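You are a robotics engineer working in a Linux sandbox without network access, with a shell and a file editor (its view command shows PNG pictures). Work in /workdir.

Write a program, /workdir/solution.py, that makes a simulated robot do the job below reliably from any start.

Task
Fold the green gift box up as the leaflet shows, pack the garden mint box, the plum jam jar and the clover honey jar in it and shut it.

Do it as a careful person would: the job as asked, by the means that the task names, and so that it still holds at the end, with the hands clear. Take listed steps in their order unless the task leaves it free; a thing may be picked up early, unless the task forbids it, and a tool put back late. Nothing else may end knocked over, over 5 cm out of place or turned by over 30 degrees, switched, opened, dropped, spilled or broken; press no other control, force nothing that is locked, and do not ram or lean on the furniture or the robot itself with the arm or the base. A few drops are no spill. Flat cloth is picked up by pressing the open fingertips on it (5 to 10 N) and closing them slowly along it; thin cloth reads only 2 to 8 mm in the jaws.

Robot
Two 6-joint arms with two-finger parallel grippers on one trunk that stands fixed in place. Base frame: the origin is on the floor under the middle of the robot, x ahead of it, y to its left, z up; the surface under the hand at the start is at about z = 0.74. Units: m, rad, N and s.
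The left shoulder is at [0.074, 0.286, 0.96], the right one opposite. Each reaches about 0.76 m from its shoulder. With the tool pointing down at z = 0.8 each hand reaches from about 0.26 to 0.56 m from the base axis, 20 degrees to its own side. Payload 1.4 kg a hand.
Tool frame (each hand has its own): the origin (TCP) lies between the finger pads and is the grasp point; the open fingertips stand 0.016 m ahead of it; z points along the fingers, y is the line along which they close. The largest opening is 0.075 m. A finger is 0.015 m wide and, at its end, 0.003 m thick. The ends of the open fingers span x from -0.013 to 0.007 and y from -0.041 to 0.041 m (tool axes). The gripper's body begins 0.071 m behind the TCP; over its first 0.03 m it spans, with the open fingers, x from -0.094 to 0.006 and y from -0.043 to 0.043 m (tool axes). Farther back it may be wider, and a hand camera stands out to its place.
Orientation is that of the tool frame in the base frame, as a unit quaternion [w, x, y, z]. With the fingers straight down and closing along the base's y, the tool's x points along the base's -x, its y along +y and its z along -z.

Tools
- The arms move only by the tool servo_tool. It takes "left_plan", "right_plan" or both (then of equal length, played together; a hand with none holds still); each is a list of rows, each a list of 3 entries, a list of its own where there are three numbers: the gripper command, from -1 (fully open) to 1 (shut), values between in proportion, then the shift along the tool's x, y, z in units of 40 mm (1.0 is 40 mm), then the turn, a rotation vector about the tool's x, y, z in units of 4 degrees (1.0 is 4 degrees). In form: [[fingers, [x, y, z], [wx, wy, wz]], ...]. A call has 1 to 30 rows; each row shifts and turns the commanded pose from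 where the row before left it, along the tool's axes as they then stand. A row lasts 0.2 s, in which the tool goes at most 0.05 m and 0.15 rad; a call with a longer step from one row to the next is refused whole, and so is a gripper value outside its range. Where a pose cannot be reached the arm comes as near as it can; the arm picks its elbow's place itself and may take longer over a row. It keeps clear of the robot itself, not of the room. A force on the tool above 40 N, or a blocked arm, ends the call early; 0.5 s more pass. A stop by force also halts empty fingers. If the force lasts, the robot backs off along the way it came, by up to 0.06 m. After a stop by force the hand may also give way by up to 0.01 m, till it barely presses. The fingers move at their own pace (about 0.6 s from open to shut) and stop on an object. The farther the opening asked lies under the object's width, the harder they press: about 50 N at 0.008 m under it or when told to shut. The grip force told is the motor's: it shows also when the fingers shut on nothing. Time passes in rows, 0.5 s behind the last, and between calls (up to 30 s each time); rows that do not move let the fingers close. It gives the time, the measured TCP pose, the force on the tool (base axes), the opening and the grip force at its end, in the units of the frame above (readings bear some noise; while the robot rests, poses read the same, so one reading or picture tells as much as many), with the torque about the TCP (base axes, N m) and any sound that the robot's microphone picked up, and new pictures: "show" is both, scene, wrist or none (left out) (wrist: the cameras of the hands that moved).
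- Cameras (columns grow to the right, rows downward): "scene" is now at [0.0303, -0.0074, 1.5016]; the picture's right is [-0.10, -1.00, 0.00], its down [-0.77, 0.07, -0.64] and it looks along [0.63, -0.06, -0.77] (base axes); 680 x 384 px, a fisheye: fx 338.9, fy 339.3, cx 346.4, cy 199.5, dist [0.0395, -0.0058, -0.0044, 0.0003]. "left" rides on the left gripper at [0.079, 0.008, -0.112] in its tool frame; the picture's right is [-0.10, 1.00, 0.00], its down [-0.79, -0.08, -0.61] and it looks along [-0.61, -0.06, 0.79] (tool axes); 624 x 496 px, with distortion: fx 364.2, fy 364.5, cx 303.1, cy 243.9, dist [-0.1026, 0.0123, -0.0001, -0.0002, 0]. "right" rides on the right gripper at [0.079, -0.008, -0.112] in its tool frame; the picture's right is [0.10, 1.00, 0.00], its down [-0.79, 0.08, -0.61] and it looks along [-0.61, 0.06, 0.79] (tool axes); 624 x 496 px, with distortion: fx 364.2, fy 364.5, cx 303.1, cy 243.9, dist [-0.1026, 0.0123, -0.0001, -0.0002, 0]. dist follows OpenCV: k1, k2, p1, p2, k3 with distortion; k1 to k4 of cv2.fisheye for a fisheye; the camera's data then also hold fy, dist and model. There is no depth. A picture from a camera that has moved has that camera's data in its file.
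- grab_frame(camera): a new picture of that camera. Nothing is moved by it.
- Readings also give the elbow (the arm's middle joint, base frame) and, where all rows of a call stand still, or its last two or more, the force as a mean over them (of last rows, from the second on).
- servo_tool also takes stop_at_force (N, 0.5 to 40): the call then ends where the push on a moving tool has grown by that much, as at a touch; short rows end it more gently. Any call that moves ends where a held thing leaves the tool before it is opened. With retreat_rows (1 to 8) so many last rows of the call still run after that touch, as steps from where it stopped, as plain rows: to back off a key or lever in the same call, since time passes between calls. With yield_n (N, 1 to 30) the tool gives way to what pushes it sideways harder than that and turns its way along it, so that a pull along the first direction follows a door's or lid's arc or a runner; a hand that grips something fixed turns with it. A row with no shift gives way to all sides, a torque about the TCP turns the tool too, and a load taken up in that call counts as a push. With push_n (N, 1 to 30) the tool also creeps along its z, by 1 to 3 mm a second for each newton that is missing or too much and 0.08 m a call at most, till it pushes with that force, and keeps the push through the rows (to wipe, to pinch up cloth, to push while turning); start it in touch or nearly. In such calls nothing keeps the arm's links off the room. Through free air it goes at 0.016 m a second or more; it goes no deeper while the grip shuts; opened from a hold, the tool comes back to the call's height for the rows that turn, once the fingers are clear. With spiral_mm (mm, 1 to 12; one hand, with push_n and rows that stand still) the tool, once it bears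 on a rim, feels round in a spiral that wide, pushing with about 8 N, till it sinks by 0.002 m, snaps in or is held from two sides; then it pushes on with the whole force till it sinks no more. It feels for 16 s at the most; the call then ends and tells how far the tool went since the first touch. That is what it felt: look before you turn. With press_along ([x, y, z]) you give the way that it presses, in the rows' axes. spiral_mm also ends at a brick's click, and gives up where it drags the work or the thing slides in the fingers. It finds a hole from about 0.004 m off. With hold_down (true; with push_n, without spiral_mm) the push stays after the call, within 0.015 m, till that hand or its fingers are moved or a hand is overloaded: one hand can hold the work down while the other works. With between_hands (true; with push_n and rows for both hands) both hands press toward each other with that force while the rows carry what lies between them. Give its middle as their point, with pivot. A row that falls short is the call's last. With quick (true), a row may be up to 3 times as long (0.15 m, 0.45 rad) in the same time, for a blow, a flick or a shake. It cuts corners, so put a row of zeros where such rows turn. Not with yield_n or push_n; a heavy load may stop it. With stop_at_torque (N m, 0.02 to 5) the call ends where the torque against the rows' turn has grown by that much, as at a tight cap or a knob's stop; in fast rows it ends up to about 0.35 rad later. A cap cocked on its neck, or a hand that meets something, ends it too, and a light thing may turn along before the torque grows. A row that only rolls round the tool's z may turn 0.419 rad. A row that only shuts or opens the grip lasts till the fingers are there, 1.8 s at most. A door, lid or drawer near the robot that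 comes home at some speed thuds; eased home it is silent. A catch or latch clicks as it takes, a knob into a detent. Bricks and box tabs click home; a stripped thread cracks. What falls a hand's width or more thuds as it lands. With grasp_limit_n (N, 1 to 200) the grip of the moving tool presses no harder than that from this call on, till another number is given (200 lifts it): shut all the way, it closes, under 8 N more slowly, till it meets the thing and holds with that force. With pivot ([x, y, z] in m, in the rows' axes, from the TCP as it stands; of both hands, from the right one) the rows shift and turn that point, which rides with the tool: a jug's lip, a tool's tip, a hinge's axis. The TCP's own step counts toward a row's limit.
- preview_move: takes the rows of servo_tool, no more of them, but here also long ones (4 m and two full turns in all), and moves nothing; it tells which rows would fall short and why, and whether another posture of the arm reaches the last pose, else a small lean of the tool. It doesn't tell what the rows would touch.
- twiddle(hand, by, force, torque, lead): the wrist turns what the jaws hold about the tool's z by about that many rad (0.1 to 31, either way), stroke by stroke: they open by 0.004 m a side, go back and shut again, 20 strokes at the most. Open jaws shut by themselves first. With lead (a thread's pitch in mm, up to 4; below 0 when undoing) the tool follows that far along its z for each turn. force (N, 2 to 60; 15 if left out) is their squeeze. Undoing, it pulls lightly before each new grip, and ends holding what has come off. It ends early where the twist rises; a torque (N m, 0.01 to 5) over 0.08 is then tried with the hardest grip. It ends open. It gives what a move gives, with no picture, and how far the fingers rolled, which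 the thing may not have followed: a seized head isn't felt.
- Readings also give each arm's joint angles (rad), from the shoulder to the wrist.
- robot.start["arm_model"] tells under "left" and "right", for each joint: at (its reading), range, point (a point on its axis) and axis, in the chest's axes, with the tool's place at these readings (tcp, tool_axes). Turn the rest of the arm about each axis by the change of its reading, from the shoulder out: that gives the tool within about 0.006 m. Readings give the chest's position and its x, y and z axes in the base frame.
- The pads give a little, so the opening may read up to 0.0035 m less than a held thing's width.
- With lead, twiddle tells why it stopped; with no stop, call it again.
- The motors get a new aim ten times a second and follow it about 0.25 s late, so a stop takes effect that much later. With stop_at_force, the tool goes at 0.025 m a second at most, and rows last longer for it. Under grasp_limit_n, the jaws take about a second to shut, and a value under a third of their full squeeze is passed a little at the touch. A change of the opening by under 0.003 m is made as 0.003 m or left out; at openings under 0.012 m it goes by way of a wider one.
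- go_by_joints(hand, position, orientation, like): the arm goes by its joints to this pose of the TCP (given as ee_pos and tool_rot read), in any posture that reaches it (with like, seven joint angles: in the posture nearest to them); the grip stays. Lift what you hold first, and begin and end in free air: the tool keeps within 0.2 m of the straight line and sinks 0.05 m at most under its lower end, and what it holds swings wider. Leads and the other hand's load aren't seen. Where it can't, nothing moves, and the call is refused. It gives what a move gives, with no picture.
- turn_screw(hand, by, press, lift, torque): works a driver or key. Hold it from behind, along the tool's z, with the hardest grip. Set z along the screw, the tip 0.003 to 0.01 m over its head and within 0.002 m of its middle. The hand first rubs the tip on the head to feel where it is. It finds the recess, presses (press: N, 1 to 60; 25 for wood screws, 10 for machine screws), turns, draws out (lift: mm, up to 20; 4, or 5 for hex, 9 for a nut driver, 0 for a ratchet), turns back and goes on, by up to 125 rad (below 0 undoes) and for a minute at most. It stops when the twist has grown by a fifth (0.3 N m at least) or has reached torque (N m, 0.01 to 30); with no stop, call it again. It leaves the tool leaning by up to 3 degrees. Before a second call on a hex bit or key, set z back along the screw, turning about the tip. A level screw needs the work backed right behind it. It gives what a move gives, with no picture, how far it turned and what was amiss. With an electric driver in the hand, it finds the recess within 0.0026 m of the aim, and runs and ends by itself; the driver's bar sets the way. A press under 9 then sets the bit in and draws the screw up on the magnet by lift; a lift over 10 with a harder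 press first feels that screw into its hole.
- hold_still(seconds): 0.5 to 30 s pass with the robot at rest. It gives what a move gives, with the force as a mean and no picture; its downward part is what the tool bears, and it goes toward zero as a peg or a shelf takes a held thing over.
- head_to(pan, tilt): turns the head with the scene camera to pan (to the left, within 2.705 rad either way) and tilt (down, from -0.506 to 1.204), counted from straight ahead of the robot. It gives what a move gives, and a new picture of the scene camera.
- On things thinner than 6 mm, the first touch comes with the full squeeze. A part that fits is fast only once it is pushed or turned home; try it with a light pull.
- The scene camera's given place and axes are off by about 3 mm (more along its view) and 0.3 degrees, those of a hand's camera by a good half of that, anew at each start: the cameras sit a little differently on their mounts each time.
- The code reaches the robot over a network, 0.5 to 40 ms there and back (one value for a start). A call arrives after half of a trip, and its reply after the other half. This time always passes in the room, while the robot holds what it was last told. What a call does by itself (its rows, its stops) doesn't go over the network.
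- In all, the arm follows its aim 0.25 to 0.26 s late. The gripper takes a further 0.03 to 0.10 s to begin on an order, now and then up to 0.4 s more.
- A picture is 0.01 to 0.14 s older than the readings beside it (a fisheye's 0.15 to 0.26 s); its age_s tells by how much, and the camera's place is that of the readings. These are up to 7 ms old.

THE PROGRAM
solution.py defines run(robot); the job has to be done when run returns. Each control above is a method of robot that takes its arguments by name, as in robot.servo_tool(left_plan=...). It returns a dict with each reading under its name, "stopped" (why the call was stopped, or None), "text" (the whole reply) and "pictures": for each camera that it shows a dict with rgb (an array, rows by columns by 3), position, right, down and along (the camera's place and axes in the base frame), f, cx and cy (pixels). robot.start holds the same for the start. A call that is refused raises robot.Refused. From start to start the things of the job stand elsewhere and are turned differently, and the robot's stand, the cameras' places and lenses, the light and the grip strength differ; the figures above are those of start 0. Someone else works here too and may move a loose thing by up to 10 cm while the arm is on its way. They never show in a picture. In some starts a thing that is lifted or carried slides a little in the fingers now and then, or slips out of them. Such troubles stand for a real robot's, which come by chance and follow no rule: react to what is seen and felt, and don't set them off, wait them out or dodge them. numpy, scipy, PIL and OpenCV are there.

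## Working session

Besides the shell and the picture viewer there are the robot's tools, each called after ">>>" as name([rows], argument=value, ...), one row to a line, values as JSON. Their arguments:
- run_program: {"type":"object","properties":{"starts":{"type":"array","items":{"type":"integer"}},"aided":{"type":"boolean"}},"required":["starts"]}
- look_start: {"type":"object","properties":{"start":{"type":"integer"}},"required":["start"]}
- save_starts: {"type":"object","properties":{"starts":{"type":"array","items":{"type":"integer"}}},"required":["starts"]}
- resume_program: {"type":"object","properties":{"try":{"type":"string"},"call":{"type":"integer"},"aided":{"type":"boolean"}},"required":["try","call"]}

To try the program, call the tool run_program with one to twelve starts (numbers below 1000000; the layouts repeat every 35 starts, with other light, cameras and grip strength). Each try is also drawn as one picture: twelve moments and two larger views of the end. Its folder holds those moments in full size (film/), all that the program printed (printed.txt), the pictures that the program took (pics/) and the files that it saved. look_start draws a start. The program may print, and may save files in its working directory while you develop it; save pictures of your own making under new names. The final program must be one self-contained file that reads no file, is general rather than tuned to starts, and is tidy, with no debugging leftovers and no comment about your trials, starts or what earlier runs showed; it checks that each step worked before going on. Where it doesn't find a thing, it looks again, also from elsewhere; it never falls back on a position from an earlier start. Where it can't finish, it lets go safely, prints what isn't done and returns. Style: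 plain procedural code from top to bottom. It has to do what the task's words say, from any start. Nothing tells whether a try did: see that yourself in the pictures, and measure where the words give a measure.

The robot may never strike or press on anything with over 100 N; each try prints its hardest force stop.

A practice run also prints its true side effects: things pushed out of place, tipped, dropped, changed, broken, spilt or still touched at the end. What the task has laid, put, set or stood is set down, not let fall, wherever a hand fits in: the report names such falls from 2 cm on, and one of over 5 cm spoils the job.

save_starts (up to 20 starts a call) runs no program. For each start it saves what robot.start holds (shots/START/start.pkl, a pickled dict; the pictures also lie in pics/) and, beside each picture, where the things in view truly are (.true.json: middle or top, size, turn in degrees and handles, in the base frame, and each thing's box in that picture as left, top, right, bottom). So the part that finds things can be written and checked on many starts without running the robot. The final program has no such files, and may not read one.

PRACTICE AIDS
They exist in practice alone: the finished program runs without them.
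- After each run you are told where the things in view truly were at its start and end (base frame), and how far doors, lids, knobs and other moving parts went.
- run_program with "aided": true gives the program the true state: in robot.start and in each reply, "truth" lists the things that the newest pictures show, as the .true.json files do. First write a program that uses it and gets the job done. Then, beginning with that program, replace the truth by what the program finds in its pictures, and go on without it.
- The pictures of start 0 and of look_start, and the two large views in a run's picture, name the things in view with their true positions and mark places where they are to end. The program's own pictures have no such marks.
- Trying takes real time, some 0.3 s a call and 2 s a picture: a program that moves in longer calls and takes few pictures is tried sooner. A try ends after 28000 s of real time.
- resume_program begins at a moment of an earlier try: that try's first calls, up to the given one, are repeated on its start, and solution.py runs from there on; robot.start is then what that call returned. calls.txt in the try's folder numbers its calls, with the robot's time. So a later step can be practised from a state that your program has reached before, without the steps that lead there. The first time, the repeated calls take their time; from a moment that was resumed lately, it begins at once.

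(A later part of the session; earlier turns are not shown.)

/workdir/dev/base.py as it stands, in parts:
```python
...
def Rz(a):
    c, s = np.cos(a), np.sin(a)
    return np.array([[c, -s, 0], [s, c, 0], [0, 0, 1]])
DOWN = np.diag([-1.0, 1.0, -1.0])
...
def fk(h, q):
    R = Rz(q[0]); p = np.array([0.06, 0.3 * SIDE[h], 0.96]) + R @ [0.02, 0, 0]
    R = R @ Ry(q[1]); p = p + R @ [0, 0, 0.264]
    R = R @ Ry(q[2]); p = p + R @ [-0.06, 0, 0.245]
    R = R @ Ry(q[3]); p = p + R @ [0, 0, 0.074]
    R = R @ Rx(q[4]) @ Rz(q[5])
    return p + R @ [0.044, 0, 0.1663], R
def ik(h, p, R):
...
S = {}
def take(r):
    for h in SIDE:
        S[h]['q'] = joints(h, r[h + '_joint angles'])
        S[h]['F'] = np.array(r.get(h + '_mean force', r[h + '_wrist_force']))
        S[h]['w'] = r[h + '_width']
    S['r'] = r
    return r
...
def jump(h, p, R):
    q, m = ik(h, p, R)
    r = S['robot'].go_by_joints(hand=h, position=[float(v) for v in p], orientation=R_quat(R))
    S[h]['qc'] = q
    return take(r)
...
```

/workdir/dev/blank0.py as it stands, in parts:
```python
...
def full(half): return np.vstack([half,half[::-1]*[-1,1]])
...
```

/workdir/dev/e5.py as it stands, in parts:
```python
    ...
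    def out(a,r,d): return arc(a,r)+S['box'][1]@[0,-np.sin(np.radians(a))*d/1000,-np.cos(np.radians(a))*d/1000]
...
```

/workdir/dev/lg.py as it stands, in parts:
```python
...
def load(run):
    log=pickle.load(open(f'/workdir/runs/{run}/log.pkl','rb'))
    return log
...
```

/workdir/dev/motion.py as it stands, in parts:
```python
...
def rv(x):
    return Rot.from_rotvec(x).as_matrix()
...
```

```bash
cd /workdir/dev; ./pr 008; python3 - <<'E'
import pickle,glob
L=pickle.load(open(glob.glob('/workdir/runs/008*/log.pkl')[0],'rb'))
for n,name,kw,d in L[:12]:
    print(n,name,{k:(len(v) if isinstance(v,list) else v) for k,v in kw.items()}); print('   ',d.get('text','')[:900].replace('\n',' | '))
E
```

```text
== /workdir/runs/008_start5
hold r [64.5 28.1 1.8] z [-0.49 -0.01 -0.87] F [0.1 -1. 16.8] w 0.0 38.7
 l [-55.6 -131.7 55.8] z [-0. 0.16 -0.99] F [-0.7 0.5 1.1] w 18.4 0.0
 l [-49.8 -109.2 52.9] z [0.01 0.18 -0.98] F [-0.3 -1.8 1.] w 0.0 37.4
 T #8 ([0.357, 0.137, 0.741], -82.0, 0) B=0 F=10 lfe=0 lid=0 low=0 rbe=0 rfe=0 riw=0 rlw=0 row=0 rwt=0
 l [-48.9 -74. 85.8] z [0.01 0.19 -0.98] F [-0.3 -0.7 -1.2] w 0.0 37.5
 T #10 ([0.357, 0.137, 0.741], -82.0, 0) B=0 F=10 lfe=0 lid=0 low=0 rbe=0 rfe=0 riw=0 rlw=0 row=0 rwt=0
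 T rel #12 ([0.357, 0.137, 0.741], -82.0, 0) B=0 F=10 lfe=0 lid=0 low=0 rbe=0 rfe=0 riw=0 rlw=0 row=0 rwt=0
 l [-51.2 -52.5 91.2] z [-0. 0.18 -0.98] F [-1.5 -1.8 -0.4] w 0.0 37.9
 T #14 ([0.357, 0.137, 0.741], -82.0, 0) B=0 F=10 lfe=0 low=0 lwt=0 rbe=0 rfe=0 riw=0 rlw=0 row=0 rwt=0
 T rel #16 ([0.357, 0.137, 0.741], -82.0, 0) B=0 F=10 lfe=0 lid=0 low=0 rbe=0 rfe=0 riw=0 rlw=0 row=0 rwt=0
 l [-49.5 -35.6 90.1] z [0.01 0.18 -0.98] F [-1.4 -1.6 0.3] w 0.0 37.7
 T #18 ([0.357, 0.137, 0.741], -82.0, 0) B=0 F=10 lfe=0 low=0 lwt=0 rbe=0 rfe=0 riw=0 rlw=0 row=0 rwt=0
 T rel #20 ([0.357, 0.137, 0.741], -82.0, 0) B=0 F=10 lfe=0 lid=0 low=0 rbe=0 rfe=0 riw=0 rlw=0 row=0 rwt=0
 l [-50.5 -24.5 81.3] z [0. 0.18 -0.98] F [-1.2 -1.9 -0.1] w 0.0 37.6
 T #22 ([0.357, 0.137, 0.741], -82.0, 0) B=0 F=10 lfe=0 low=0 lwt=0 rbe=0 rfe=0 riw=0 rlw=0 row=0 rwt=0
 T rel #24 ([0.357, 0.137, 0.741], -82.0, 0) B=0 F=10 lfe=0 lid=0 low=0 rbe=0 rfe=0 riw=0 rlw=0 row=0 rwt=0
 l [-50.9 -12.4 70.4] z [0. 0.18 -0.98] F [-1.3 -2. 0.2] w 0.0 37.5
 T #26 ([0.357, 0.137, 0.741], -82.0, 0) B=0 F=10 lbe=0 lfe=0 low=0 lwt=0 rbe=0 rfe=0 riw=0 row=0 rwt=0
 T rel #28 ([0.357, 0.137, 0.741], -82.0, 0) B=0 F=10 lfe=0 lid=0 low=0 rbe=0 rfe=0 riw=0 rlw=0 row=0 rwt=0
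 T wait #31 ([0.357, 0.137, 0.741], -82.0, 0) B=0 F=10 lfe=0 lid=0 low=0 rbe=0 rfe=0 riw=0 rlw=0 row=0 rwt=0
0 start {}
    taken
1 servo_tool {'left_plan': 1, 'grasp_limit_n': 200}
    time_s: 39.8 | left_ee_pos: [0.2649, 0.1685, 0.8458] | left_tool_rot: [-0.014, 0.647, 0.762, 0.004] | left_wrist_force: [2.0, -0.8, -0.2] | left_mean force: [1.41, -0.96, -0.06] | left_torque: [-0.02, 0.06, 0.0] | left_width: 0.075 | left_gripper_force: 0.1 | left_joint angles: [0.695, 0.183, 0.0, 2.19, 0.794, 1.578, -0.714] | left_elbow: [0.112, 0.2558, 1.2199] | right_ee_pos: [0.3144, -0.0959, 0.8126] | right_tool_rot: [-0.274, 0.699, -0.589, -0.299] | right_wrist_force: [-0.2, 1.1, 0.9] | right_mean force: [-0.21, -0.43, 1.28] | right_torque: [-0.05, 0.04, -0.03] | right_width: 0.075 | right_gripper_force: 0.1 | right_joint angles: [0.396, 0.29, 0.0, 2.347, 0.222, 0.773, -1.223] | right_elbow: [0.148, -0.263, 1.2131] | left joints allow a turn about the tool's z of: [1.396, -2.967] | chest position: [0.0001, -0.0, 0.9599] | chest axes: [[1.0, 0.0, 0.0], [0.0, 1.0, 0.0], [0.0, 0.0, 1.0]] | head pan, tilt: [0.3, 1.1]
2 go_by_joints {'hand': 'left', 'position': 3, 'orientation': 4}
    time_s: 40.6 | left_ee_pos: [0.2425, 0.1818, 0.8494] | left_tool_rot: [-0.006, 0.655, 0.756, 0.002] | left_wrist_force: [1.3, -0.5, 0.0] | left_torque: [0.03, 0.01, -0.02] | left_width: 0.075 | left_gripper_force: 0.0 | left_joint angles: [0.712, 0.068, 0.0, 2.304, 0.782, 1.574, -0.717] | left_elbow: [0.0892, 0.2751, 1.223] | right_ee_pos: [0.3144, -0.0959, 0.8125] | right_tool_rot: [-0.274, 0.699, -0.589, -0.299] | right_wrist_force: [-0.1, 0.0, 0.8] | right_torque: [-0.04, 0.02, -0.01] | right_width: 0.075 | right_gripper_force: 0.0 | right_joint angles: [0.396, 0.29, 0.0, 2.347, 0.222, 0.773, -1.223] | right_elbow: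 [0.148, -0.263, 1.2131] | chest position: [0.0001, -0.0, 0.9599] | chest axes: [[1.0, 0.0, 0.0], [0.0, 1.0, 0.0], [0.0, 0.0, 1.0]] | head pan, tilt: [0.3, 1.1]
3 go_by_joints {'hand': 'right', 'position': 3, 'orientation': 4}
    time_s: 41.9 | left_ee_pos: [0.2423, 0.1819, 0.8493] | left_tool_rot: [-0.006, 0.655, 0.756, 0.002] | left_wrist_force: [2.6, -1.2, -0.1] | left_torque: [0.02, 0.03, 0.01] | left_width: 0.075 | left_gripper_force: 0.1 | left_joint angles: [0.712, 0.068, 0.0, 2.304, 0.782, 1.574, -0.717] | left_elbow: [0.0892, 0.2751, 1.223] | right_ee_pos: [0.4139, 0.0013, 0.851] | right_tool_rot: [-0.204, 0.735, -0.615, -0.202] | right_wrist_force: [-2.8, -2.2, -0.5] | right_torque: [0.05, -0.03, 0.02] | right_width: 0.075 | right_gripper_force: 0.0 | right_joint angles: [0.607, 0.62, 0.0, 1.56, 0.644, 1.073, -1.061] | right_elbow: [0.2019, -0.2009, 1.1749] | chest position: [0.0001, -0.0, 0.9599] | chest axes: [[1.0, 0.0, 0.0], [0.0, 1.0, 0.0], [0.0, 0.0, 1.0]] | head pan, tilt: [0.3, 1.1]
4 servo_tool {'right_plan': 8}
    time_s: 44.0 | left_ee_pos: [0.2421, 0.1819, 0.8493] | left_tool_rot: [-0.006, 0.655, 0.755, 0.002] | left_wrist_force: [2.5, -1.0, 0.6] | left_torque: [0.02, 0.01, -0.01] | left_width: 0.075 | left_gripper_force: 0.0 | left_joint angles: [0.712, 0.068, 0.0, 2.306, 0.782, 1.574, -0.717] | left_elbow: [0.0892, 0.2751, 1.223] | right_ee_pos: [0.3931, 0.0823, 0.7702] | right_tool_rot: [-0.194, 0.727, -0.622, -0.218] | right_wrist_force: [0.3, -0.3, 0.4] | right_torque: [0.0, 0.04, 0.02] | right_width: 0.0 | right_gripper_force: 38.9 | right_joint angles: [0.766, 0.888, 0.0, 1.442, 0.433, 1.105, -0.869] | right_elbow: [0.222, -0.1439, 1.1271] | right joints allow a turn about the tool's z of: [2.967, -1.047] | chest position: [0.0001, -0.0, 0.9599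] | chest axes: [[1.0, 0.0, 0.0], [0.0, 1.0, 0.0], [0.0, 0.0, 1.0]] | head pan, tilt: [0.3, 1.1]
5 servo_tool {'right_plan': 4}
    time_s: 45.4 | left_ee_pos: [0.242, 0.1818, 0.8491] | left_tool_rot: [-0.006, 0.655, 0.755, 0.002] | left_wrist_force: [1.4, -1.9, -0.2] | left_torque: [0.04, 0.01, 0.04] | left_width: 0.075 | left_gripper_force: 0.0 | left_joint angles: [0.712, 0.068, 0.0, 2.306, 0.782, 1.574, -0.716] | left_elbow: [0.0892, 0.2751, 1.223] | right_ee_pos: [0.3927, 0.079, 0.762] | right_tool_rot: [-0.188, 0.725, -0.626, -0.216] | right_wrist_force: [-1.0, -0.2, 16.8] | right_torque: [-0.06, 0.08, 0.01] | right_width: 0.0 | right_gripper_force: 38.7 | right_joint angles: [0.763, 0.904, 0.0, 1.443, 0.429, 1.108, -0.869] | right_elbow: [0.2239, -0.143, 1.123] | right joints allow a turn about the tool's z of: [2.967, -1.047] | chest position: [-0.0001, -0.0001, 0.9599] | chest axes: [[1.0, 0.0, 0.0002], [0.0, 1.0, 0.0001], [-0.0002, -0.0001, 1.0]] | head pan, tilt: [0.3, 1.1]
6 servo_tool {'left_plan': 7}
    time_s: 46.5 | left_ee_pos: [0.2178, 0.1773, 0.812] | left_tool_rot: [0.042, 0.652, 0.754, 0.066] | left_wrist_force: [0.4, 0.8, 1.1] | left_torque: [-0.02, 0.06, 0.0] | left_width: 0.0184 | left_gripper_force: 0.0 | left_joint angles: [0.895, 0.061, 0.0, 2.513, 0.508, 1.717, -0.534] | left_elbow: [0.0819, 0.272, 1.2242] | left hand out of reach, approached as far as the arm can: row 3 (row 3: the arm would meet the robot's body; short by 0.006 m and 0.017 rad) | right_ee_pos: [0.3927, 0.079, 0.762] | right_tool_rot: [-0.188, 0.725, -0.626, -0.216] | right_wrist_force: [-1.5, -0.5, 18.0] | right_torque: [-0.07, 0.09, -0.01] | right_width: 0.0 | right_gripper_force: 38.7 | right_joint angles: [0.763, 0.904, 0.0, 1.443, 0.429, 1.108, -0.869] | right_elbow: [0.2239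, -0.143, 1.123] | left joints allow a turn about the tool's z of: [0.175, -2.793] | chest position: [-0.0001, -0.0001, 0.9599] | chest axes: [[1.0, 0.0, 0.0003], [0.0,
7 servo_tool {'left_plan': 3}
    time_s: 47.6 | left_ee_pos: [0.2405, 0.1746, 0.8087] | left_tool_rot: [0.054, 0.643, 0.761, 0.069] | left_wrist_force: [-1.8, 0.0, 1.0] | left_torque: [0.03, 0.01, 0.02] | left_width: 0.0 | left_gripper_force: 37.4 | left_joint angles: [0.833, 0.113, 0.0, 2.473, 0.466, 1.723, -0.579] | left_elbow: [0.0931, 0.2631, 1.2219] | right_ee_pos: [0.3927, 0.079, 0.762] | right_tool_rot: [-0.188, 0.725, -0.626, -0.216] | right_wrist_force: [-0.6, -0.5, 17.5] | right_torque: [-0.05, 0.05, 0.0] | right_width: 0.0 | right_gripper_force: 38.8 | right_joint angles: [0.763, 0.904, 0.0, 1.443, 0.429, 1.107, -0.869] | right_elbow: [0.2239, -0.143, 1.123] | left joints allow a turn about the tool's z of: [0.698, -2.967] | chest position: [-0.0001, -0.0001, 0.9599] | chest axes: [[1.0, 0.0, 0.0003], [0.0, 1.0, 0.0001], [-0.0003, -0.0001, 1.0]] | head pan, tilt: [0.3, 1.1]
8 grab_frame {'camera': 'right'}
    taken
9 servo_tool {'left_plan': 7}
    time_s: 49.6 | left_ee_pos: [0.2749, 0.1783, 0.8409] | left_tool_rot: [0.056, 0.644, 0.76, 0.071] | left_wrist_force: [-0.7, 0.2, -1.2] | left_torque: [-0.01, -0.06, 0.08] | left_width: 0.0 | left_gripper_force: 37.5 | left_joint angles: [0.724, 0.087, 0.0, 2.337, 0.606, 1.714, -0.688] | left_elbow: [0.0918, 0.271, 1.2231] | right_ee_pos: [0.3927, 0.0791, 0.7619] | right_tool_rot: [-0.188, 0.725, -0.626, -0.216] | right_wrist_force: [-0.6, -1.4, 17.9] | right_torque: [-0.06, 0.05, 0.01] | right_width: 0.0 | right_gripper_force: 38.4 | right_joint angles: [0.763, 0.904, 0.0, 1.443, 0.429, 1.107, -0.869] | right_elbow: [0.2239, -0.143, 1.123] | left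 joints allow a turn about the tool's z of: [1.396, -2.967] | chest position: [-0.0001, -0.0001, 0.9599] | chest axes: [[1.0, 0.0, 0.0003], [0.0, 1.0, 0.0001], [-0.0003, -0.0001, 1.0]] | head pan, tilt: [0.3, 1.1]
10 grab_frame {'camera': 'right'}
    taken
11 servo_tool {'left_plan': 4}
    time_s: 51.0 | left_ee_pos: [0.2204, 0.1789, 0.8153] | left_tool_rot: [0.033, 0.649, 0.756, 0.074] | left_wrist_force: [2.6, -0.5, -0.2] | left_torque: [-0.01, 0.08, -0.03] | left_width: 0.0 | left_gripper_force: 37.4 | left_joint angles: [0.887, 0.072, 0.0, 2.489, 0.541, 1.726, -0.536] | left_elbow: [0.0851, 0.2698, 1.223] | right_ee_pos: [0.3927, 0.0791, 0.762] | right_tool_rot: [-0.189, 0.725, -0.626, -0.217] | right_wrist_force: [-1.5, -1.4, 18.7] | right_torque: [-0.05, 0.09, 0.01] | right_width: 0.0 | right_gripper_force: 38.4 | right_joint angles: [0.763, 0.904, 0.0, 1.443, 0.428, 1.107, -0.869] | right_elbow: [0.2239, -0.143, 1.123] | left joints allow a turn about the tool's z of: [0.349, -2.793] | chest position: [-0.0001, -0.0001, 0.9599] | chest axes: [[1.0, 0.0, 0.0003], [0.0, 1.0, 0.0001], [-0.0003, -0.0001, 1.0]] | head pan, tilt: [0.3, 1.1]
```

View /workdir/start0/pics/000_scene.png

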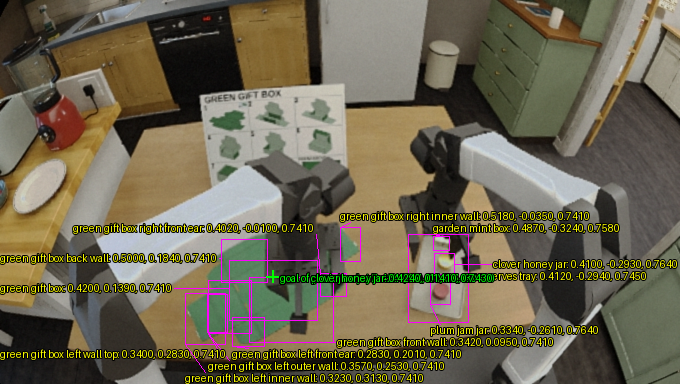

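```bash
cd /workdir/dev
cat > lay.py <<'E'
import json,glob,numpy as np,cv2
OUT=[(0,-121.6),(95,-121),(125,-117),(149.4,-104),(149.4,-64),(160,-61.5),(228.5,-53),(228.5,53),(160,61.5),(149.4,64),(149.4,104),(125,117),(95,121),(118,141),(140.5,174),(140.5,210),(87,230),(82,277),(64,292.7)]
OUT=np.array(OUT+[(-x,y) for x,y in OUT[::-1]])/1000
def load(s):
    th={}
    for f in glob.glob(f'/workdir/shots/{s}/**/*.true.json',recursive=True):
        d=json.load(open(f)); d=d if isinstance(d,list) else d.get('things',d)
        for x in d: th[x['name']]=x
    return th
def R2(a): a=np.radians(a); return np.array([[np.cos(a),-np.sin(a)],[np.sin(a),np.cos(a)]])
if __name__=='__main__':
    ims=[]
    for s in range(35):
        th=load(s); im=np.full((200,270,3),255,np.uint8)
        P=lambda p:np.round(np.c_[150-np.atleast_2d(p)[:,1]*210,200-np.atleast_2d(p)[:,0]*210]).astype(np.int32)
        b=th.get('green gift box')
        if s==0: print(th.keys()); print({k:v for k,v in th.items() if 'tray' in k or 'leaf' in k or k=='green gift box'})
        if b: cv2.fillPoly(im,[P(OUT@R2(b['yaw']).T+b['centre'][:2])],(120,200,120)); cv2.polylines(im,[P(np.array([[-.098,-.059],[.098,-.059],[.098,.059],[-.098,.059]])@R2(b['yaw']).T+b['centre'][:2])],1,(0,90,0))
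        for k,v in th.items():
            if 'tray' in k or 'leaf' in k:
                c=v.get('centre') or v.get('top'); z=np.array(v['size'][:2])/2
                cv2.polylines(im,[P((np.array([[-1,-1],[1,-1],[1,1],[-1,1]])*z)@R2(v['yaw']).T+c[:2])],1,(0,0,200))
        for y in(.3,-.3): cv2.circle(im,tuple(int(v) for v in P([.06,y])[0]),5,(0,0,0),-1)
        cv2.circle(im,tuple(int(v) for v in P([.06,-.3])[0]),int(.6*210),(200,200,200))
        cv2.putText(im,str(s),(4,16),0,0.55,(0,0,0),1); cv2.rectangle(im,(0,0),(269,199),(150,150,150)); ims.append(im)
    cv2.imwrite('t.png',np.vstack([np.hstack(ims[i:i+7]) for i in range(0,35,7)]))
E
python3 lay.py | cut -c1-1500
cat > e6.py <<'E'
def main(robot):
    jump('right',[0.25,-0.45,1.0],DOWN); jump('left',[0.33,0.2,0.9],DOWN)
    take(robot.hold_still(seconds=1))
    p0,R0=fk('left',S['left']['qc'])
    def pv(poses):
        p,R=p0,R0; rows=[]
        for p2,R2 in poses:
            rows.append([-1,[float(v) for v in R.T@(p2-p)/0.04],[float(v) for v in Rot.from_matrix(R.T@R2).as_rotvec()/np.radians(4)]]); p,R=p2,R2
        return robot.preview_move(left_plan=rows)
    r=pv([(np.array([x,0.2,0.77]),DOWN) for x in np.arange(0.33,0.1,-0.01)]); print(r)
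    r=pv([(np.array([x,0.2,0.77]),DOWN) for x in (0.3,0.15,0.3,0.16,0.7)]); print(r)
    r=pv([(np.array([0.3,0.2,0.77]),DOWN)]); print(r)
E
./mk e6.py
```

```text
dict_keys(['green gift box', 'garden mint box', 'green gift box inside', 'plum jam jar', 'clover honey jar', 'preserves tray', 'green gift box front wall', 'green gift box right front ear', 'green gift box left front ear', 'green gift box right outer wall', 'green gift box right inner wall', 'green gift box right wall top', 'green gift box left outer wall', 'green gift box left wall top', 'green gift box back wall', 'green gift box left inner wall'])
{'green gift box': {'name': 'green gift box', 'centre': [0.42, 0.139, 0.741], 'size': [0.196, 0.118, 0.003], 'yaw': -61.0, 'tilt': 0, 'foot_top_z': [0.74, 0.743], 'box': [303, 105, 506, 265]}, 'preserves tray': {'name': 'preserves tray', 'centre': [0.412, -0.294, 0.745], 'size': [0.13, 0.27, 0.011], 'yaw': -112.0, 'tilt': 0, 'foot_top_z': [0.74, 0.751], 'box': [-38, 89, 104, 298]}}
```

>>> run_program(starts=[5])

```text
start 5: the program ran to its end; ended at 4 s after 6 calls; force stops 0; side effects: none; picture: runs/009_start5/film.png
truly, at the start (base frame, m): green gift box middle [0.359, 0.138, 0.741], turned -82.0 degrees; garden mint box middle [0.359, -0.195, 0.758], turned 62.0 degrees; green gift box inside top [0.363, 0.138, 0.743], turned -82.0 degrees; plum jam jar middle [0.505, -0.274, 0.764], turned 62.0 degrees; clover honey jar middle [0.432, -0.234, 0.764], turned 62.0 degrees; green gift box front wall middle [0.27, 0.125, 0.741], turned to 0.0 degrees (shut 90.0, open 0.0); green gift box right front ear middle [0.288, 0.005, 0.741], turned to -0.0 degrees (shut 90.0, open 0.0); green gift box right outer wall middle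 [0.378, 0.009, 0.741], turned to -0.0 degrees (shut 90.0, open 0.0); green gift box right wall top middle [0.383, -0.026, 0.741], turned to 0.0 degrees (shut 90.0, open 0.0); green gift box back wall middle [0.449, 0.151, 0.741], turned to -0.0 degrees (shut 90.0, open 0.0); preserves tray middle [0.43, -0.233, 0.745], turned 62.0 degrees; green gift box right back ear middle [0.465, 0.03, 0.741], turned to 0.0 degrees (shut 90.0, open 0.0); green gift box right inner wall middle [0.388, -0.06, 0.741], turned to 0.0 degrees (shut 90.0, open 0.0); green gift box left front ear middle [0.253, 0.245, 0.741], turned to -0.0 degrees (shut 90.0, open 0.0); green gift box left outer wall middle [0.34, 0.266, 0.741], turned to -0.0 degrees (shut 90.0, open 0.0); green gift box left back ear middle [0.43, 0.27, 0.741], turned to 0.0 degrees (shut 90.0, open 0.0)
truly, at the end (base frame, m): green gift box middle [0.359, 0.138, 0.741], turned -82.0 degrees; garden mint box middle [0.359, -0.195, 0.758], turned 62.0 degrees; green gift box inside top [0.363, 0.138, 0.743], turned -82.0 degrees; plum jam jar middle [0.505, -0.274, 0.764], turned 62.0 degrees; clover honey jar middle [0.432, -0.234, 0.764], turned 62.0 degrees; green gift box left outer wall middle [0.34, 0.266, 0.741], turned to -0.0 degrees (shut 90.0, open 0.0); green gift box left front ear middle [0.253, 0.245, 0.741], turned to -0.0 degrees (shut 90.0, open 0.0); green gift box front wall middle [0.27, 0.125, 0.741], turned to 0.0 degrees (shut 90.0, open 0.0); green gift box left wall top middle [0.335, 0.301, 0.741], turned to 0.0 degrees (shut 90.0, open 0.0); green gift box left back ear middle [0.43, 0.27, 0.741], turned to 0.0 degrees (shut 90.0, open 0.0); green gift box back wall middle [0.449, 0.151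, 0.741], turned to -0.0 degrees (shut 90.0, open 0.0); green gift box left inner wall middle [0.33, 0.335, 0.741], turned to 0.0 degrees (shut 90.0, open 0.0); green gift box right outer wall middle [0.378, 0.009, 0.741], turned to -0.0 degrees (shut 90.0, open 0.0); green gift box right front ear middle [0.288, 0.005, 0.741], turned to -0.0 degrees (shut 90.0, open 0.0); green gift box left lid wing middle [0.521, 0.273, 0.741], turned to 0.0 degrees (shut 90.0, open 0.0); green gift box lid middle [0.537, 0.163, 0.741], turned to -0.0 degrees (shut 90.0, open 0.0)
truly, parts that move: green gift box front wall turns from 90 (shut) to 0 (open) degrees: 0 at the start, 0 to 0 on the way, 0 at the end; green gift box right front ear turns from 90 (shut) to 0 (open) degrees: -0 at the start, -0 to -0 on the way, -0 at the end; green gift box right outer wall turns from 90 (shut) to 0 (open) degrees: -0 at the start, -0 to -0 on the way, -0 at the end; green gift box right wall top turns from 90 (shut) to 0 (open) degrees: 0 at the start, 0 to 0 on the way, 0 at the end; green gift box back wall turns from 90 (shut) to 0 (open) degrees: -0 at the start, -0 to -0 on the way, -0 at the end; green gift box right back ear turns from 90 (shut) to 0 (open) degrees: 0 at the start, 0 to 0 on the way, 0 at the end; green gift box right inner wall turns from 90 (shut) to 0 (open) degrees: 0 at the start, 0 to 0 on the way, 0 at the end; green gift box left front ear turns from 90 (shut) to 0 (open) degrees: -0 at the start, -0 to -0 on the way, -0 at the end
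```

View /workdir/dev/t.png

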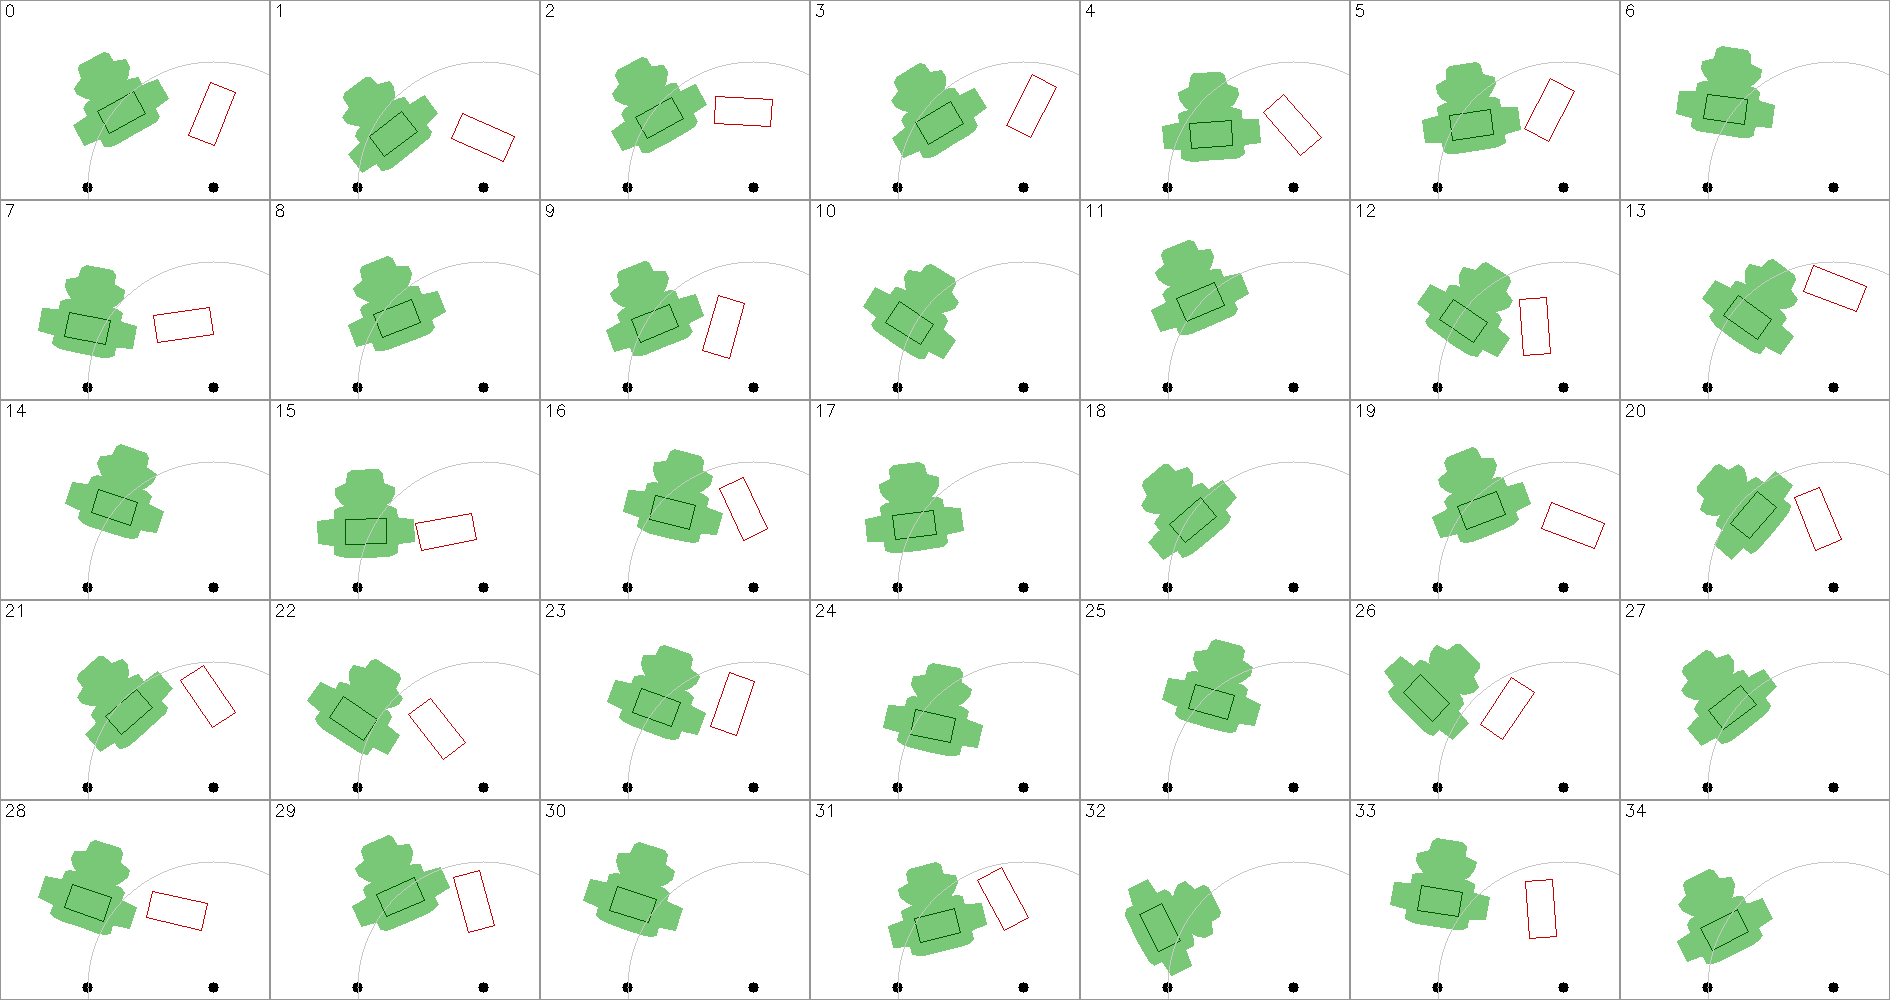

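```bash
cd /workdir/dev; cat ../runs/009*/out.txt | cut -c1-2500; ls ../shots/5 ../shots/5/pics; python3 -c "
import pickle;d=pickle.load(open('../shots/5/start.pkl','rb'));print(d.keys())"
```

```text
{'stopped': None, 'text': "left hand would fall short: row 16, 17, 18, 19, 20, 21, 22, 23 (row 16: the arm would meet the robot's body; short by 0.004 m and 0.0 rad; no clear posture reaches the last pose from here)", 'left hand would fall short': "row 16, 17, 18, 19, 20, 21, 22, 23 (row 16: the arm would meet the robot's body; short by 0.004 m and 0.0 rad; no clear posture reaches the last pose from here)", 'pictures': {}}
{'stopped': None, 'text': "left hand would fall short: row 2, 4, 5 (row 2: the arm would meet the robot's body; short by 0.037 m and 0.0 rad; no clear posture reaches the last pose from here)", 'left hand would fall short': "row 2, 4, 5 (row 2: the arm would meet the robot's body; short by 0.037 m and 0.0 rad; no clear posture reaches the last pose from here)", 'pictures': {}}
{'stopped': None, 'text': 'every row is in reach', 'every row is in reach': '', 'pictures': {}}
../shots/5:
pics
start.pkl

../shots/5/pics:
000_left.json
000_left.png
000_left.true.json
000_right.json
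000_right.png
000_right.true.json
000_scene.json
000_scene.png
000_scene.true.json
dict_keys(['stopped', 'text', 'time_s', 'left_ee_pos', 'left_tool_rot', 'left_wrist_force', 'left_torque', 'left_width', 'left_gripper_force', 'left_joint angles', 'left_elbow', 'right_ee_pos', 'right_tool_rot', 'right_wrist_force', 'right_torque', 'right_width', 'right_gripper_force', 'right_joint angles', 'right_elbow', 'chest position', 'chest axes', 'head pan, tilt', 'pictures', 'arm_model'])
```

```bash
cd /workdir/dev; cat > e6.py <<'E'
import re
def main(robot):
    jump('right',[0.25,-0.55,1.0],DOWN); jump('left',[0.4,0.2,0.9],DOWN)
    take(robot.hold_still(seconds=1))
    p0,R0=fk('left',S['left']['qc'])
    def pv(poses):
        p,R=p0,R0; rows=[]
        for p2,R2 in poses:
            rows.append([-1,[float(v) for v in R.T@(p2-p)/0.04],[float(v) for v in Rot.from_matrix(R.T@R2).as_rotvec()/np.radians(4)]]); p,R=p2,R2
        return robot.preview_move(left_plan=rows)
    rng=np.random.default_rng(0); out=[]
    while len(out)<260:
        y=rng.uniform(-0.05,0.5); z=rng.uniform(0.755,0.9); a=rng.uniform(0,2*np.pi)
        R=rv(np.array([np.cos(a),np.sin(a),0])*rng.uniform(0,0.8))@Rz(rng.uniform(-2,2))@DOWN
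        ps=[(np.array([x,y,z]),R) for x in np.linspace(0.40,0.14,30)]
        if ik('left',*ps[0])[1]<0.03 or ik('left',*ps[12])[1]<0.03: continue
        out.append((ps,pv(ps)['text']))
    pickle.dump(out,open('pv.pkl','wb'))
E
./mk e6.py
```

```text
(no output)
```

>>> run_program(starts=[5])

```text
start 5: the program ran to its end; ended at 8 s after 263 calls; force stops 0; side effects: none; picture: runs/010_start5/film.png
truly, at the start (base frame, m): green gift box middle [0.359, 0.138, 0.741], turned -82.0 degrees; garden mint box middle [0.359, -0.195, 0.758], turned 62.0 degrees; green gift box inside top [0.363, 0.138, 0.743], turned -82.0 degrees; plum jam jar middle [0.505, -0.274, 0.764], turned 62.0 degrees; clover honey jar middle [0.432, -0.234, 0.764], turned 62.0 degrees; green gift box front wall middle [0.27, 0.125, 0.741], turned to 0.0 degrees (shut 90.0, open 0.0); green gift box right front ear middle [0.288, 0.005, 0.741], turned to -0.0 degrees (shut 90.0, open 0.0); green gift box right outer wall middle [0.378, 0.009, 0.741], turned to -0.0 degrees (shut 90.0, open 0.0); green gift box right wall top middle [0.383, -0.026, 0.741], turned to 0.0 degrees (shut 90.0, open 0.0); green gift box back wall middle [0.449, 0.151, 0.741], turned to -0.0 degrees (shut 90.0, open 0.0); preserves tray middle [0.43, -0.233, 0.745], turned 62.0 degrees; green gift box right back ear middle [0.465, 0.03, 0.741], turned to 0.0 degrees (shut 90.0, open 0.0); green gift box right inner wall middle [0.388, -0.06, 0.741], turned to 0.0 degrees (shut 90.0, open 0.0); green gift box left front ear middle [0.253, 0.245, 0.741], turned to -0.0 degrees (shut 90.0, open 0.0); green gift box left outer wall middle [0.34, 0.266, 0.741], turned to -0.0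 degrees (shut 90.0, open 0.0); green gift box left back ear middle [0.43, 0.27, 0.741], turned to 0.0 degrees (shut 90.0, open 0.0)
truly, at the end (base frame, m): green gift box middle [0.359, 0.138, 0.741], turned -82.0 degrees; garden mint box middle [0.359, -0.195, 0.758], turned 62.0 degrees; green gift box inside top [0.363, 0.138, 0.743], turned -82.0 degrees; plum jam jar middle [0.505, -0.274, 0.764], turned 62.0 degrees; clover honey jar middle [0.432, -0.234, 0.764], turned 62.0 degrees; green gift box back wall middle [0.449, 0.151, 0.741], turned to -0.0 degrees (shut 90.0, open 0.0); green gift box left back ear middle [0.43, 0.27, 0.741], turned to 0.0 degrees (shut 90.0, open 0.0); green gift box left outer wall middle [0.34, 0.266, 0.741], turned to -0.0 degrees (shut 90.0, open 0.0); green gift box left wall top middle [0.335, 0.301, 0.741], turned to 0.0 degrees (shut 90.0, open 0.0); green gift box left lid wing middle [0.521, 0.273, 0.741], turned to 0.0 degrees (shut 90.0, open 0.0); green gift box lid middle [0.537, 0.163, 0.741], turned to -0.0 degrees (shut 90.0, open 0.0); green gift box left inner wall middle [0.33, 0.335, 0.741], turned to 0.0 degrees (shut 90.0, open 0.0); green gift box front wall middle [0.27, 0.125, 0.741], turned to 0.0 degrees (shut 90.0, open 0.0); green gift box left front ear middle [0.253, 0.245, 0.741], turned to -0.0 degrees (shut 90.0, open 0.0); green gift box right back ear middle [0.465, 0.03, 0.741], turned to 0.0 degrees (shut 90.0, open 0.0); green gift box right outer wall middle [0.378, 0.009, 0.741], turned to -0.0 degrees (shut 90.0, open 0.0)
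truly, parts that move: green gift box front wall turns from 90 (shut) to 0 (open) degrees: 0 at the start, 0 to 0 on the way, 0 at the end; green gift box right front ear turns from 90 (shut) to 0 (open) degrees: -0 at the start, -0 to -0 on the way, -0 at the end; green gift box right outer wall turns from 90 (shut) to 0 (open) degrees: -0 at the start, -0 to -0 on the way, -0 at the end; green gift box right wall top turns from 90 (shut) to 0 (open) degrees: 0 at the start, 0 to 0 on the way, 0 at the end; green gift box back wall turns from 90 (shut) to 0 (open) degrees: -0 at the start, -0 to -0 on the way, -0 at the end; green gift box right back ear turns from 90 (shut) to 0 (open) degrees: 0 at the start, 0 to 0 on the way, 0 at the end; green gift box right inner wall turns from 90 (shut) to 0 (open) degrees: 0 at the start, 0 to 0 on the way, 0 at the end; green gift box left front ear turns from 90 (shut) to 0 (open) degrees: -0 at the start, -0 to -0 on the way, -0 at the end
```

```bash
cd /workdir/dev; cat > an6.py <<'E'
import pickle,re,collections,glob
exec(open('base.py').read())
np.set_printoptions(suppress=True,linewidth=200,precision=3)
D=pickle.load(open(glob.glob('../runs/010*/pv.pkl')[0],'rb'))
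why=collections.Counter(); rows=[]
for ps,t in D:
    m=re.search(r'\(row (\d+): ([^;]*); short by ([\d.]+) m',t)
    if not m: why['ok']+=1; rows.append((ps[-1],'ok',0)); continue
    why[m.group(2)]+=1; rows.append((ps[int(m.group(1))-1],m.group(2),float(m.group(3)),int(m.group(1))))
print(why)
X=[]
for r in rows:
    (p,R)=r[0]
    if 'body' in r[1] and r[3]>1:
        p=p+[min(r[2],0.009),0,0]
        X.append((p,R))
pickle.dump((X,[r[0] for r in rows if r[1]=='ok']),open('pvx.pkl','wb'))
import matplotlib
E
python3 an6.py 2>&1 | head; cat > an7.py <<'E'
import pickle
exec(open('base.py').read())
np.set_printoptions(suppress=True,linewidth=200,precision=3)
from scipy.optimize import least_squares
X,OK=pickle.load(open('pvx.pkl','rb'))
print(len(X),len(OK))
pts={'tcp':[0,0,0],'cam':[0.079,0.008,-0.112],'body':[-0.044,0,-0.1],'wrist':[-0.044,0,-0.166]}
im=np.full((900,1000,3),255,np.uint8)
for p,R in X:
    W={k:p+R@v for k,v in pts.items()}
    for k,c in (('cam',(0,0,255)),('body',(255,0,0))):
        v=W[k]
        cv2.circle(im,(int(850-v[1]*1400),int(620-v[0]*1400)),3,c,-1)
        cv2.circle(im,(int(850-v[1]*1400),int(900-(v[2]-.76)*1000)),2,c,-1)
for x in np.arange(0.1,.36,.05): cv2.line(im,(0,int(620-x*1400)),(999,int(620-x*1400)),(200,200,200)); cv2.putText(im,'%.2f'%x,(0,int(620-x*1400)),0,.5,0)
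for y in np.arange(-.1,.61,.1): cv2.line(im,(int(850-y*1400),0),(int(850-y*1400),899),(200,200,200)); cv2.putText(im,'%.1f'%y,(int(850-y*1400),20),0,.5,0)
cv2.imwrite('t.png',im[100:])
E
python3 an7.py
```

```text
Counter({"the arm would meet the robot's body": 229, 'ok': 20, 'joint 6 at its end (1 is at the shoulder)': 8, 'joint 3 at its end (1 is at the shoulder)': 3})
Traceback (most recent call last):
  File "/workdir/dev/an6.py", line 18, in <module>
    import matplotlib
ModuleNotFoundError: No module named 'matplotlib'
229 20
```

View /workdir/dev/t.png

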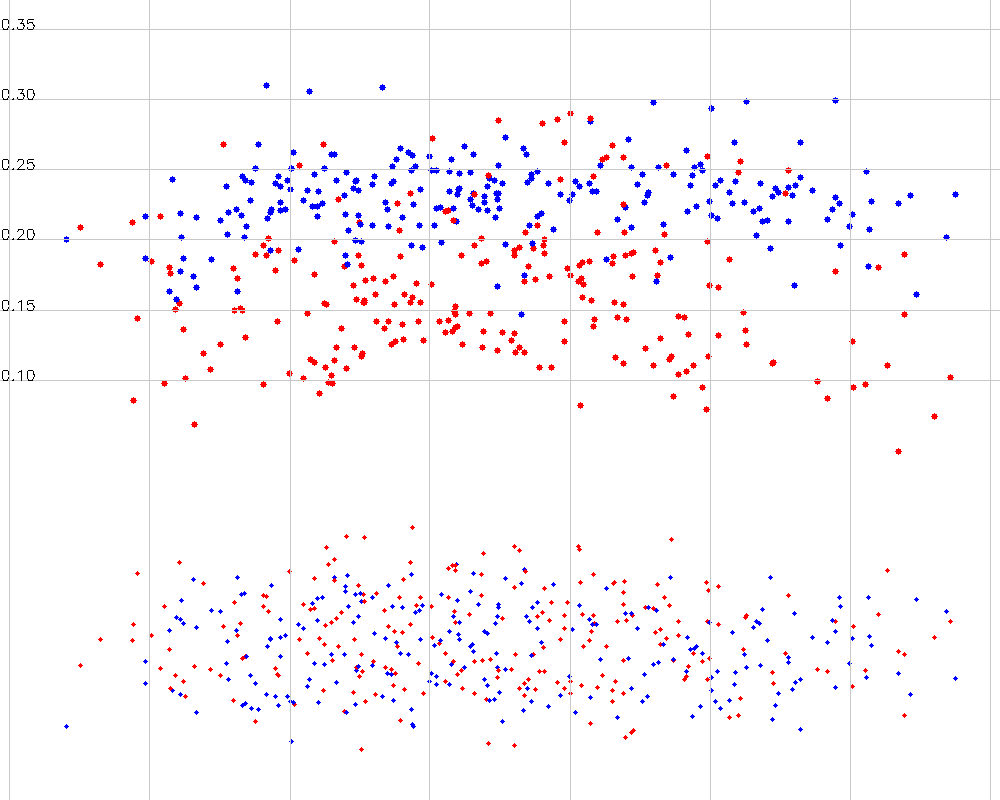

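```bash
cd /workdir/dev; cat > an7.py <<'E'
import pickle
exec(open('base.py').read())
np.set_printoptions(suppress=True,linewidth=200,precision=3)
from scipy.optimize import least_squares
X,OK=pickle.load(open('pvx.pkl','rb'))
P=np.array([x[0] for x in X]); R=np.array([x[1] for x in X])
def dist(v,P,R):
    ds=[]
    for k in range(3):
        c=P+R@v[4*k:4*k+3]; r=v[4*k+3]
        d1=np.linalg.norm(np.maximum(0,np.c_[c[:,0]-v[12],np.abs(c[:,1])-v[13],c[:,2]-v[14],v[15]-c[:,2]]),axis=1)-r
        d2=np.linalg.norm(np.c_[c[:,0]-0.06,c[:,1]-.3,np.maximum(0,c[:,2]-v[17])],axis=1)-r-v[16]
        ds+=[d1,d2]
    return np.array(ds)
best=None
rng=np.random.default_rng(0)
for t in range(12):
    v0=np.array([0,0,-0.02,.05, -.044,0,-.1,.09, -.044,0,-.18,.07, .12,.35,.9,.7,.06,.98])+rng.normal(0,.012,18)
    r=least_squares(lambda v:np.r_[dist(v,P,R).min(0),0.02*(v-v0)],v0,loss='soft_l1',f_scale=0.004)
    if best is None or r.cost<best.cost: best=r
v=best.x; d=dist(v,P,R); print(v, np.percentile(d.min(0),[0,2,10,50,90,98,100]), np.bincount(d.argmin(0)))
for name,c in (('tcp',[0,0,0]),('b',[-.044,0,-.1]),('b2',[-.03,0,-.06]),('w',[-.044,0,-.166])):
    w=P+R@np.array(c); print(name,np.percentile(w[:,0],[50,80,90,95,98,100]))
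i=np.argsort(-d.min(0))[:8]; print(np.c_[P[i],R[i][:,:,2],R[i][:,:,0],d.min(0)[i]])
E
python3 an7.py
```

```text
[ 0.002  0.004 -0.015  0.459 -0.063  0.009 -0.09   0.084  0.006 -0.003 -0.089  0.459  0.253  0.495  0.544  1.192 -0.354  0.931] [-0.001 -0.001 -0.001 -0.     0.001  0.002  0.004] [112   3   0   0 112   2]
tcp [0.209 0.23  0.246 0.264 0.292 0.31 ]
b [0.232 0.248 0.26  0.269 0.299 0.311]
b2 [0.225 0.236 0.243 0.257 0.299 0.31 ]
w [0.23  0.257 0.27  0.287 0.293 0.302]
[[ 0.149  0.181  0.898 -0.074 -0.126 -0.989 -0.423 -0.895  0.145  0.004]
 [ 0.171  0.281  0.895 -0.171  0.35  -0.921 -0.577 -0.793 -0.194  0.003]
 [ 0.197  0.228  0.894  0.439  0.529 -0.726 -0.393  0.84   0.374  0.002]
 [ 0.185  0.26   0.891 -0.085 -0.1   -0.991 -0.059 -0.993  0.105  0.002]
 [ 0.229  0.137  0.755 -0.051 -0.465 -0.884  0.045  0.883 -0.467  0.002]
 [ 0.194  0.196  0.814 -0.173 -0.064 -0.983 -0.808 -0.561  0.178  0.002]
 [ 0.221  0.06   0.818  0.012 -0.155 -0.988 -0.437 -0.89   0.134  0.002]
 [ 0.23   0.332  0.819  0.221  0.13  -0.967 -0.852 -0.456 -0.256  0.002]]
```

```bash
cd /workdir/dev; cat > an7.py <<'E'
import pickle
exec(open('base.py').read())
np.set_printoptions(suppress=True,linewidth=200,precision=3)
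from scipy.optimize import least_squares
X,OK=pickle.load(open('pvx.pkl','rb'))
P=np.array([x[0] for x in X]); R=np.array([x[1] for x in X])
K=4
def dist(v,P,R):
    ds=[]; o=v[4*K:]
    for k in range(K):
        c=P+R@v[4*k:4*k+3]; r=v[4*k+3]
        d1=np.linalg.norm(np.maximum(0,np.c_[c[:,0]-o[0],np.abs(c[:,1])-o[1],np.abs(c[:,2]-o[2])-o[3]]),axis=1)-r
        d2=np.linalg.norm(np.c_[c[:,0]-0.06,c[:,1]-.3,np.maximum(0,c[:,2]-o[5])],axis=1)-r-o[4]
        ds+=[d1,d2]
    return np.array(ds)
best=None
rng=np.random.default_rng(0)
lo=np.r_[[-.1,-.08,-.3,0.02]*K,.05,.2,.7,0.0,0,.9]; hi=np.r_[[.1,.08,.02,0.14]*K,.2,.6,1,.2,.12,1.2]
for t in range(30):
    v0=np.clip(np.array([0,0,-0.02,.05, -.044,0.02,-.1,.08,-.044,-0.02,-.1,.08, -.044,0,-.18,.07, .12,.35,.87,.03,.06,.98])+rng.normal(0,.015,4*K+6),lo+1e-4,hi-1e-4)
    r=least_squares(lambda v:np.r_[dist(v,P,R).min(0),0.02*(v-v0)],v0,loss='soft_l1',f_scale=0.004,bounds=(lo,hi))
    if best is None or r.cost<best.cost: best=r
v=best.x; d=dist(v,P,R); print(v[:4*K].reshape(K,4),v[4*K:], np.percentile(d.min(0),[0,2,10,50,90,98,100]), np.bincount(d.argmin(0)))
i=np.argsort(-d.min(0))[:12]; print(np.c_[P[i],R[i][:,:,2],R[i][:,:,0],d.min(0)[i]])
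E
python3 an7.py
```

```text
[[ 0.004 -0.041  0.008  0.03 ]
 [-0.03   0.022 -0.033  0.075]
 [-0.019 -0.036 -0.052  0.061]
 [ 0.089  0.009 -0.124  0.038]] [0.14  0.414 0.826 0.021 0.03  1.01 ] [-0.021 -0.012 -0.007  0.     0.006  0.011  0.018] [34  1 84  3 66  1 20 20]
[[ 0.275  0.268  0.784  0.356  0.136 -0.924  0.373 -0.928  0.007  0.018]
 [ 0.149  0.452  0.873 -0.324  0.549 -0.77  -0.463 -0.802 -0.376  0.014]
 [ 0.254  0.144  0.761  0.006  0.06  -0.998  0.321  0.945  0.059  0.013]
 [ 0.203  0.315  0.851 -0.228  0.387 -0.894 -0.608 -0.773 -0.179  0.012]
 [ 0.23   0.254  0.841  0.095  0.067 -0.993 -0.928  0.367 -0.064  0.012]
 [ 0.257  0.324  0.777 -0.039 -0.018 -0.999  0.403 -0.915  0.001  0.011]
 [ 0.23   0.235  0.844  0.273  0.282 -0.92  -0.87   0.481 -0.111  0.011]
 [ 0.171  0.281  0.895 -0.171  0.35  -0.921 -0.577 -0.793 -0.194  0.011]
 [ 0.247  0.341  0.877  0.261 -0.127 -0.957 -0.926 -0.312 -0.211  0.011]
 [ 0.255  0.033  0.82   0.176  0.053 -0.983  0.211  0.973  0.09   0.009]
 [ 0.253  0.126  0.759  0.082 -0.026 -0.996  0.233  0.973 -0.006  0.009]
 [ 0.225 -0.001  0.799  0.167 -0.134 -0.977 -0.678 -0.734 -0.016  0.009]]
```

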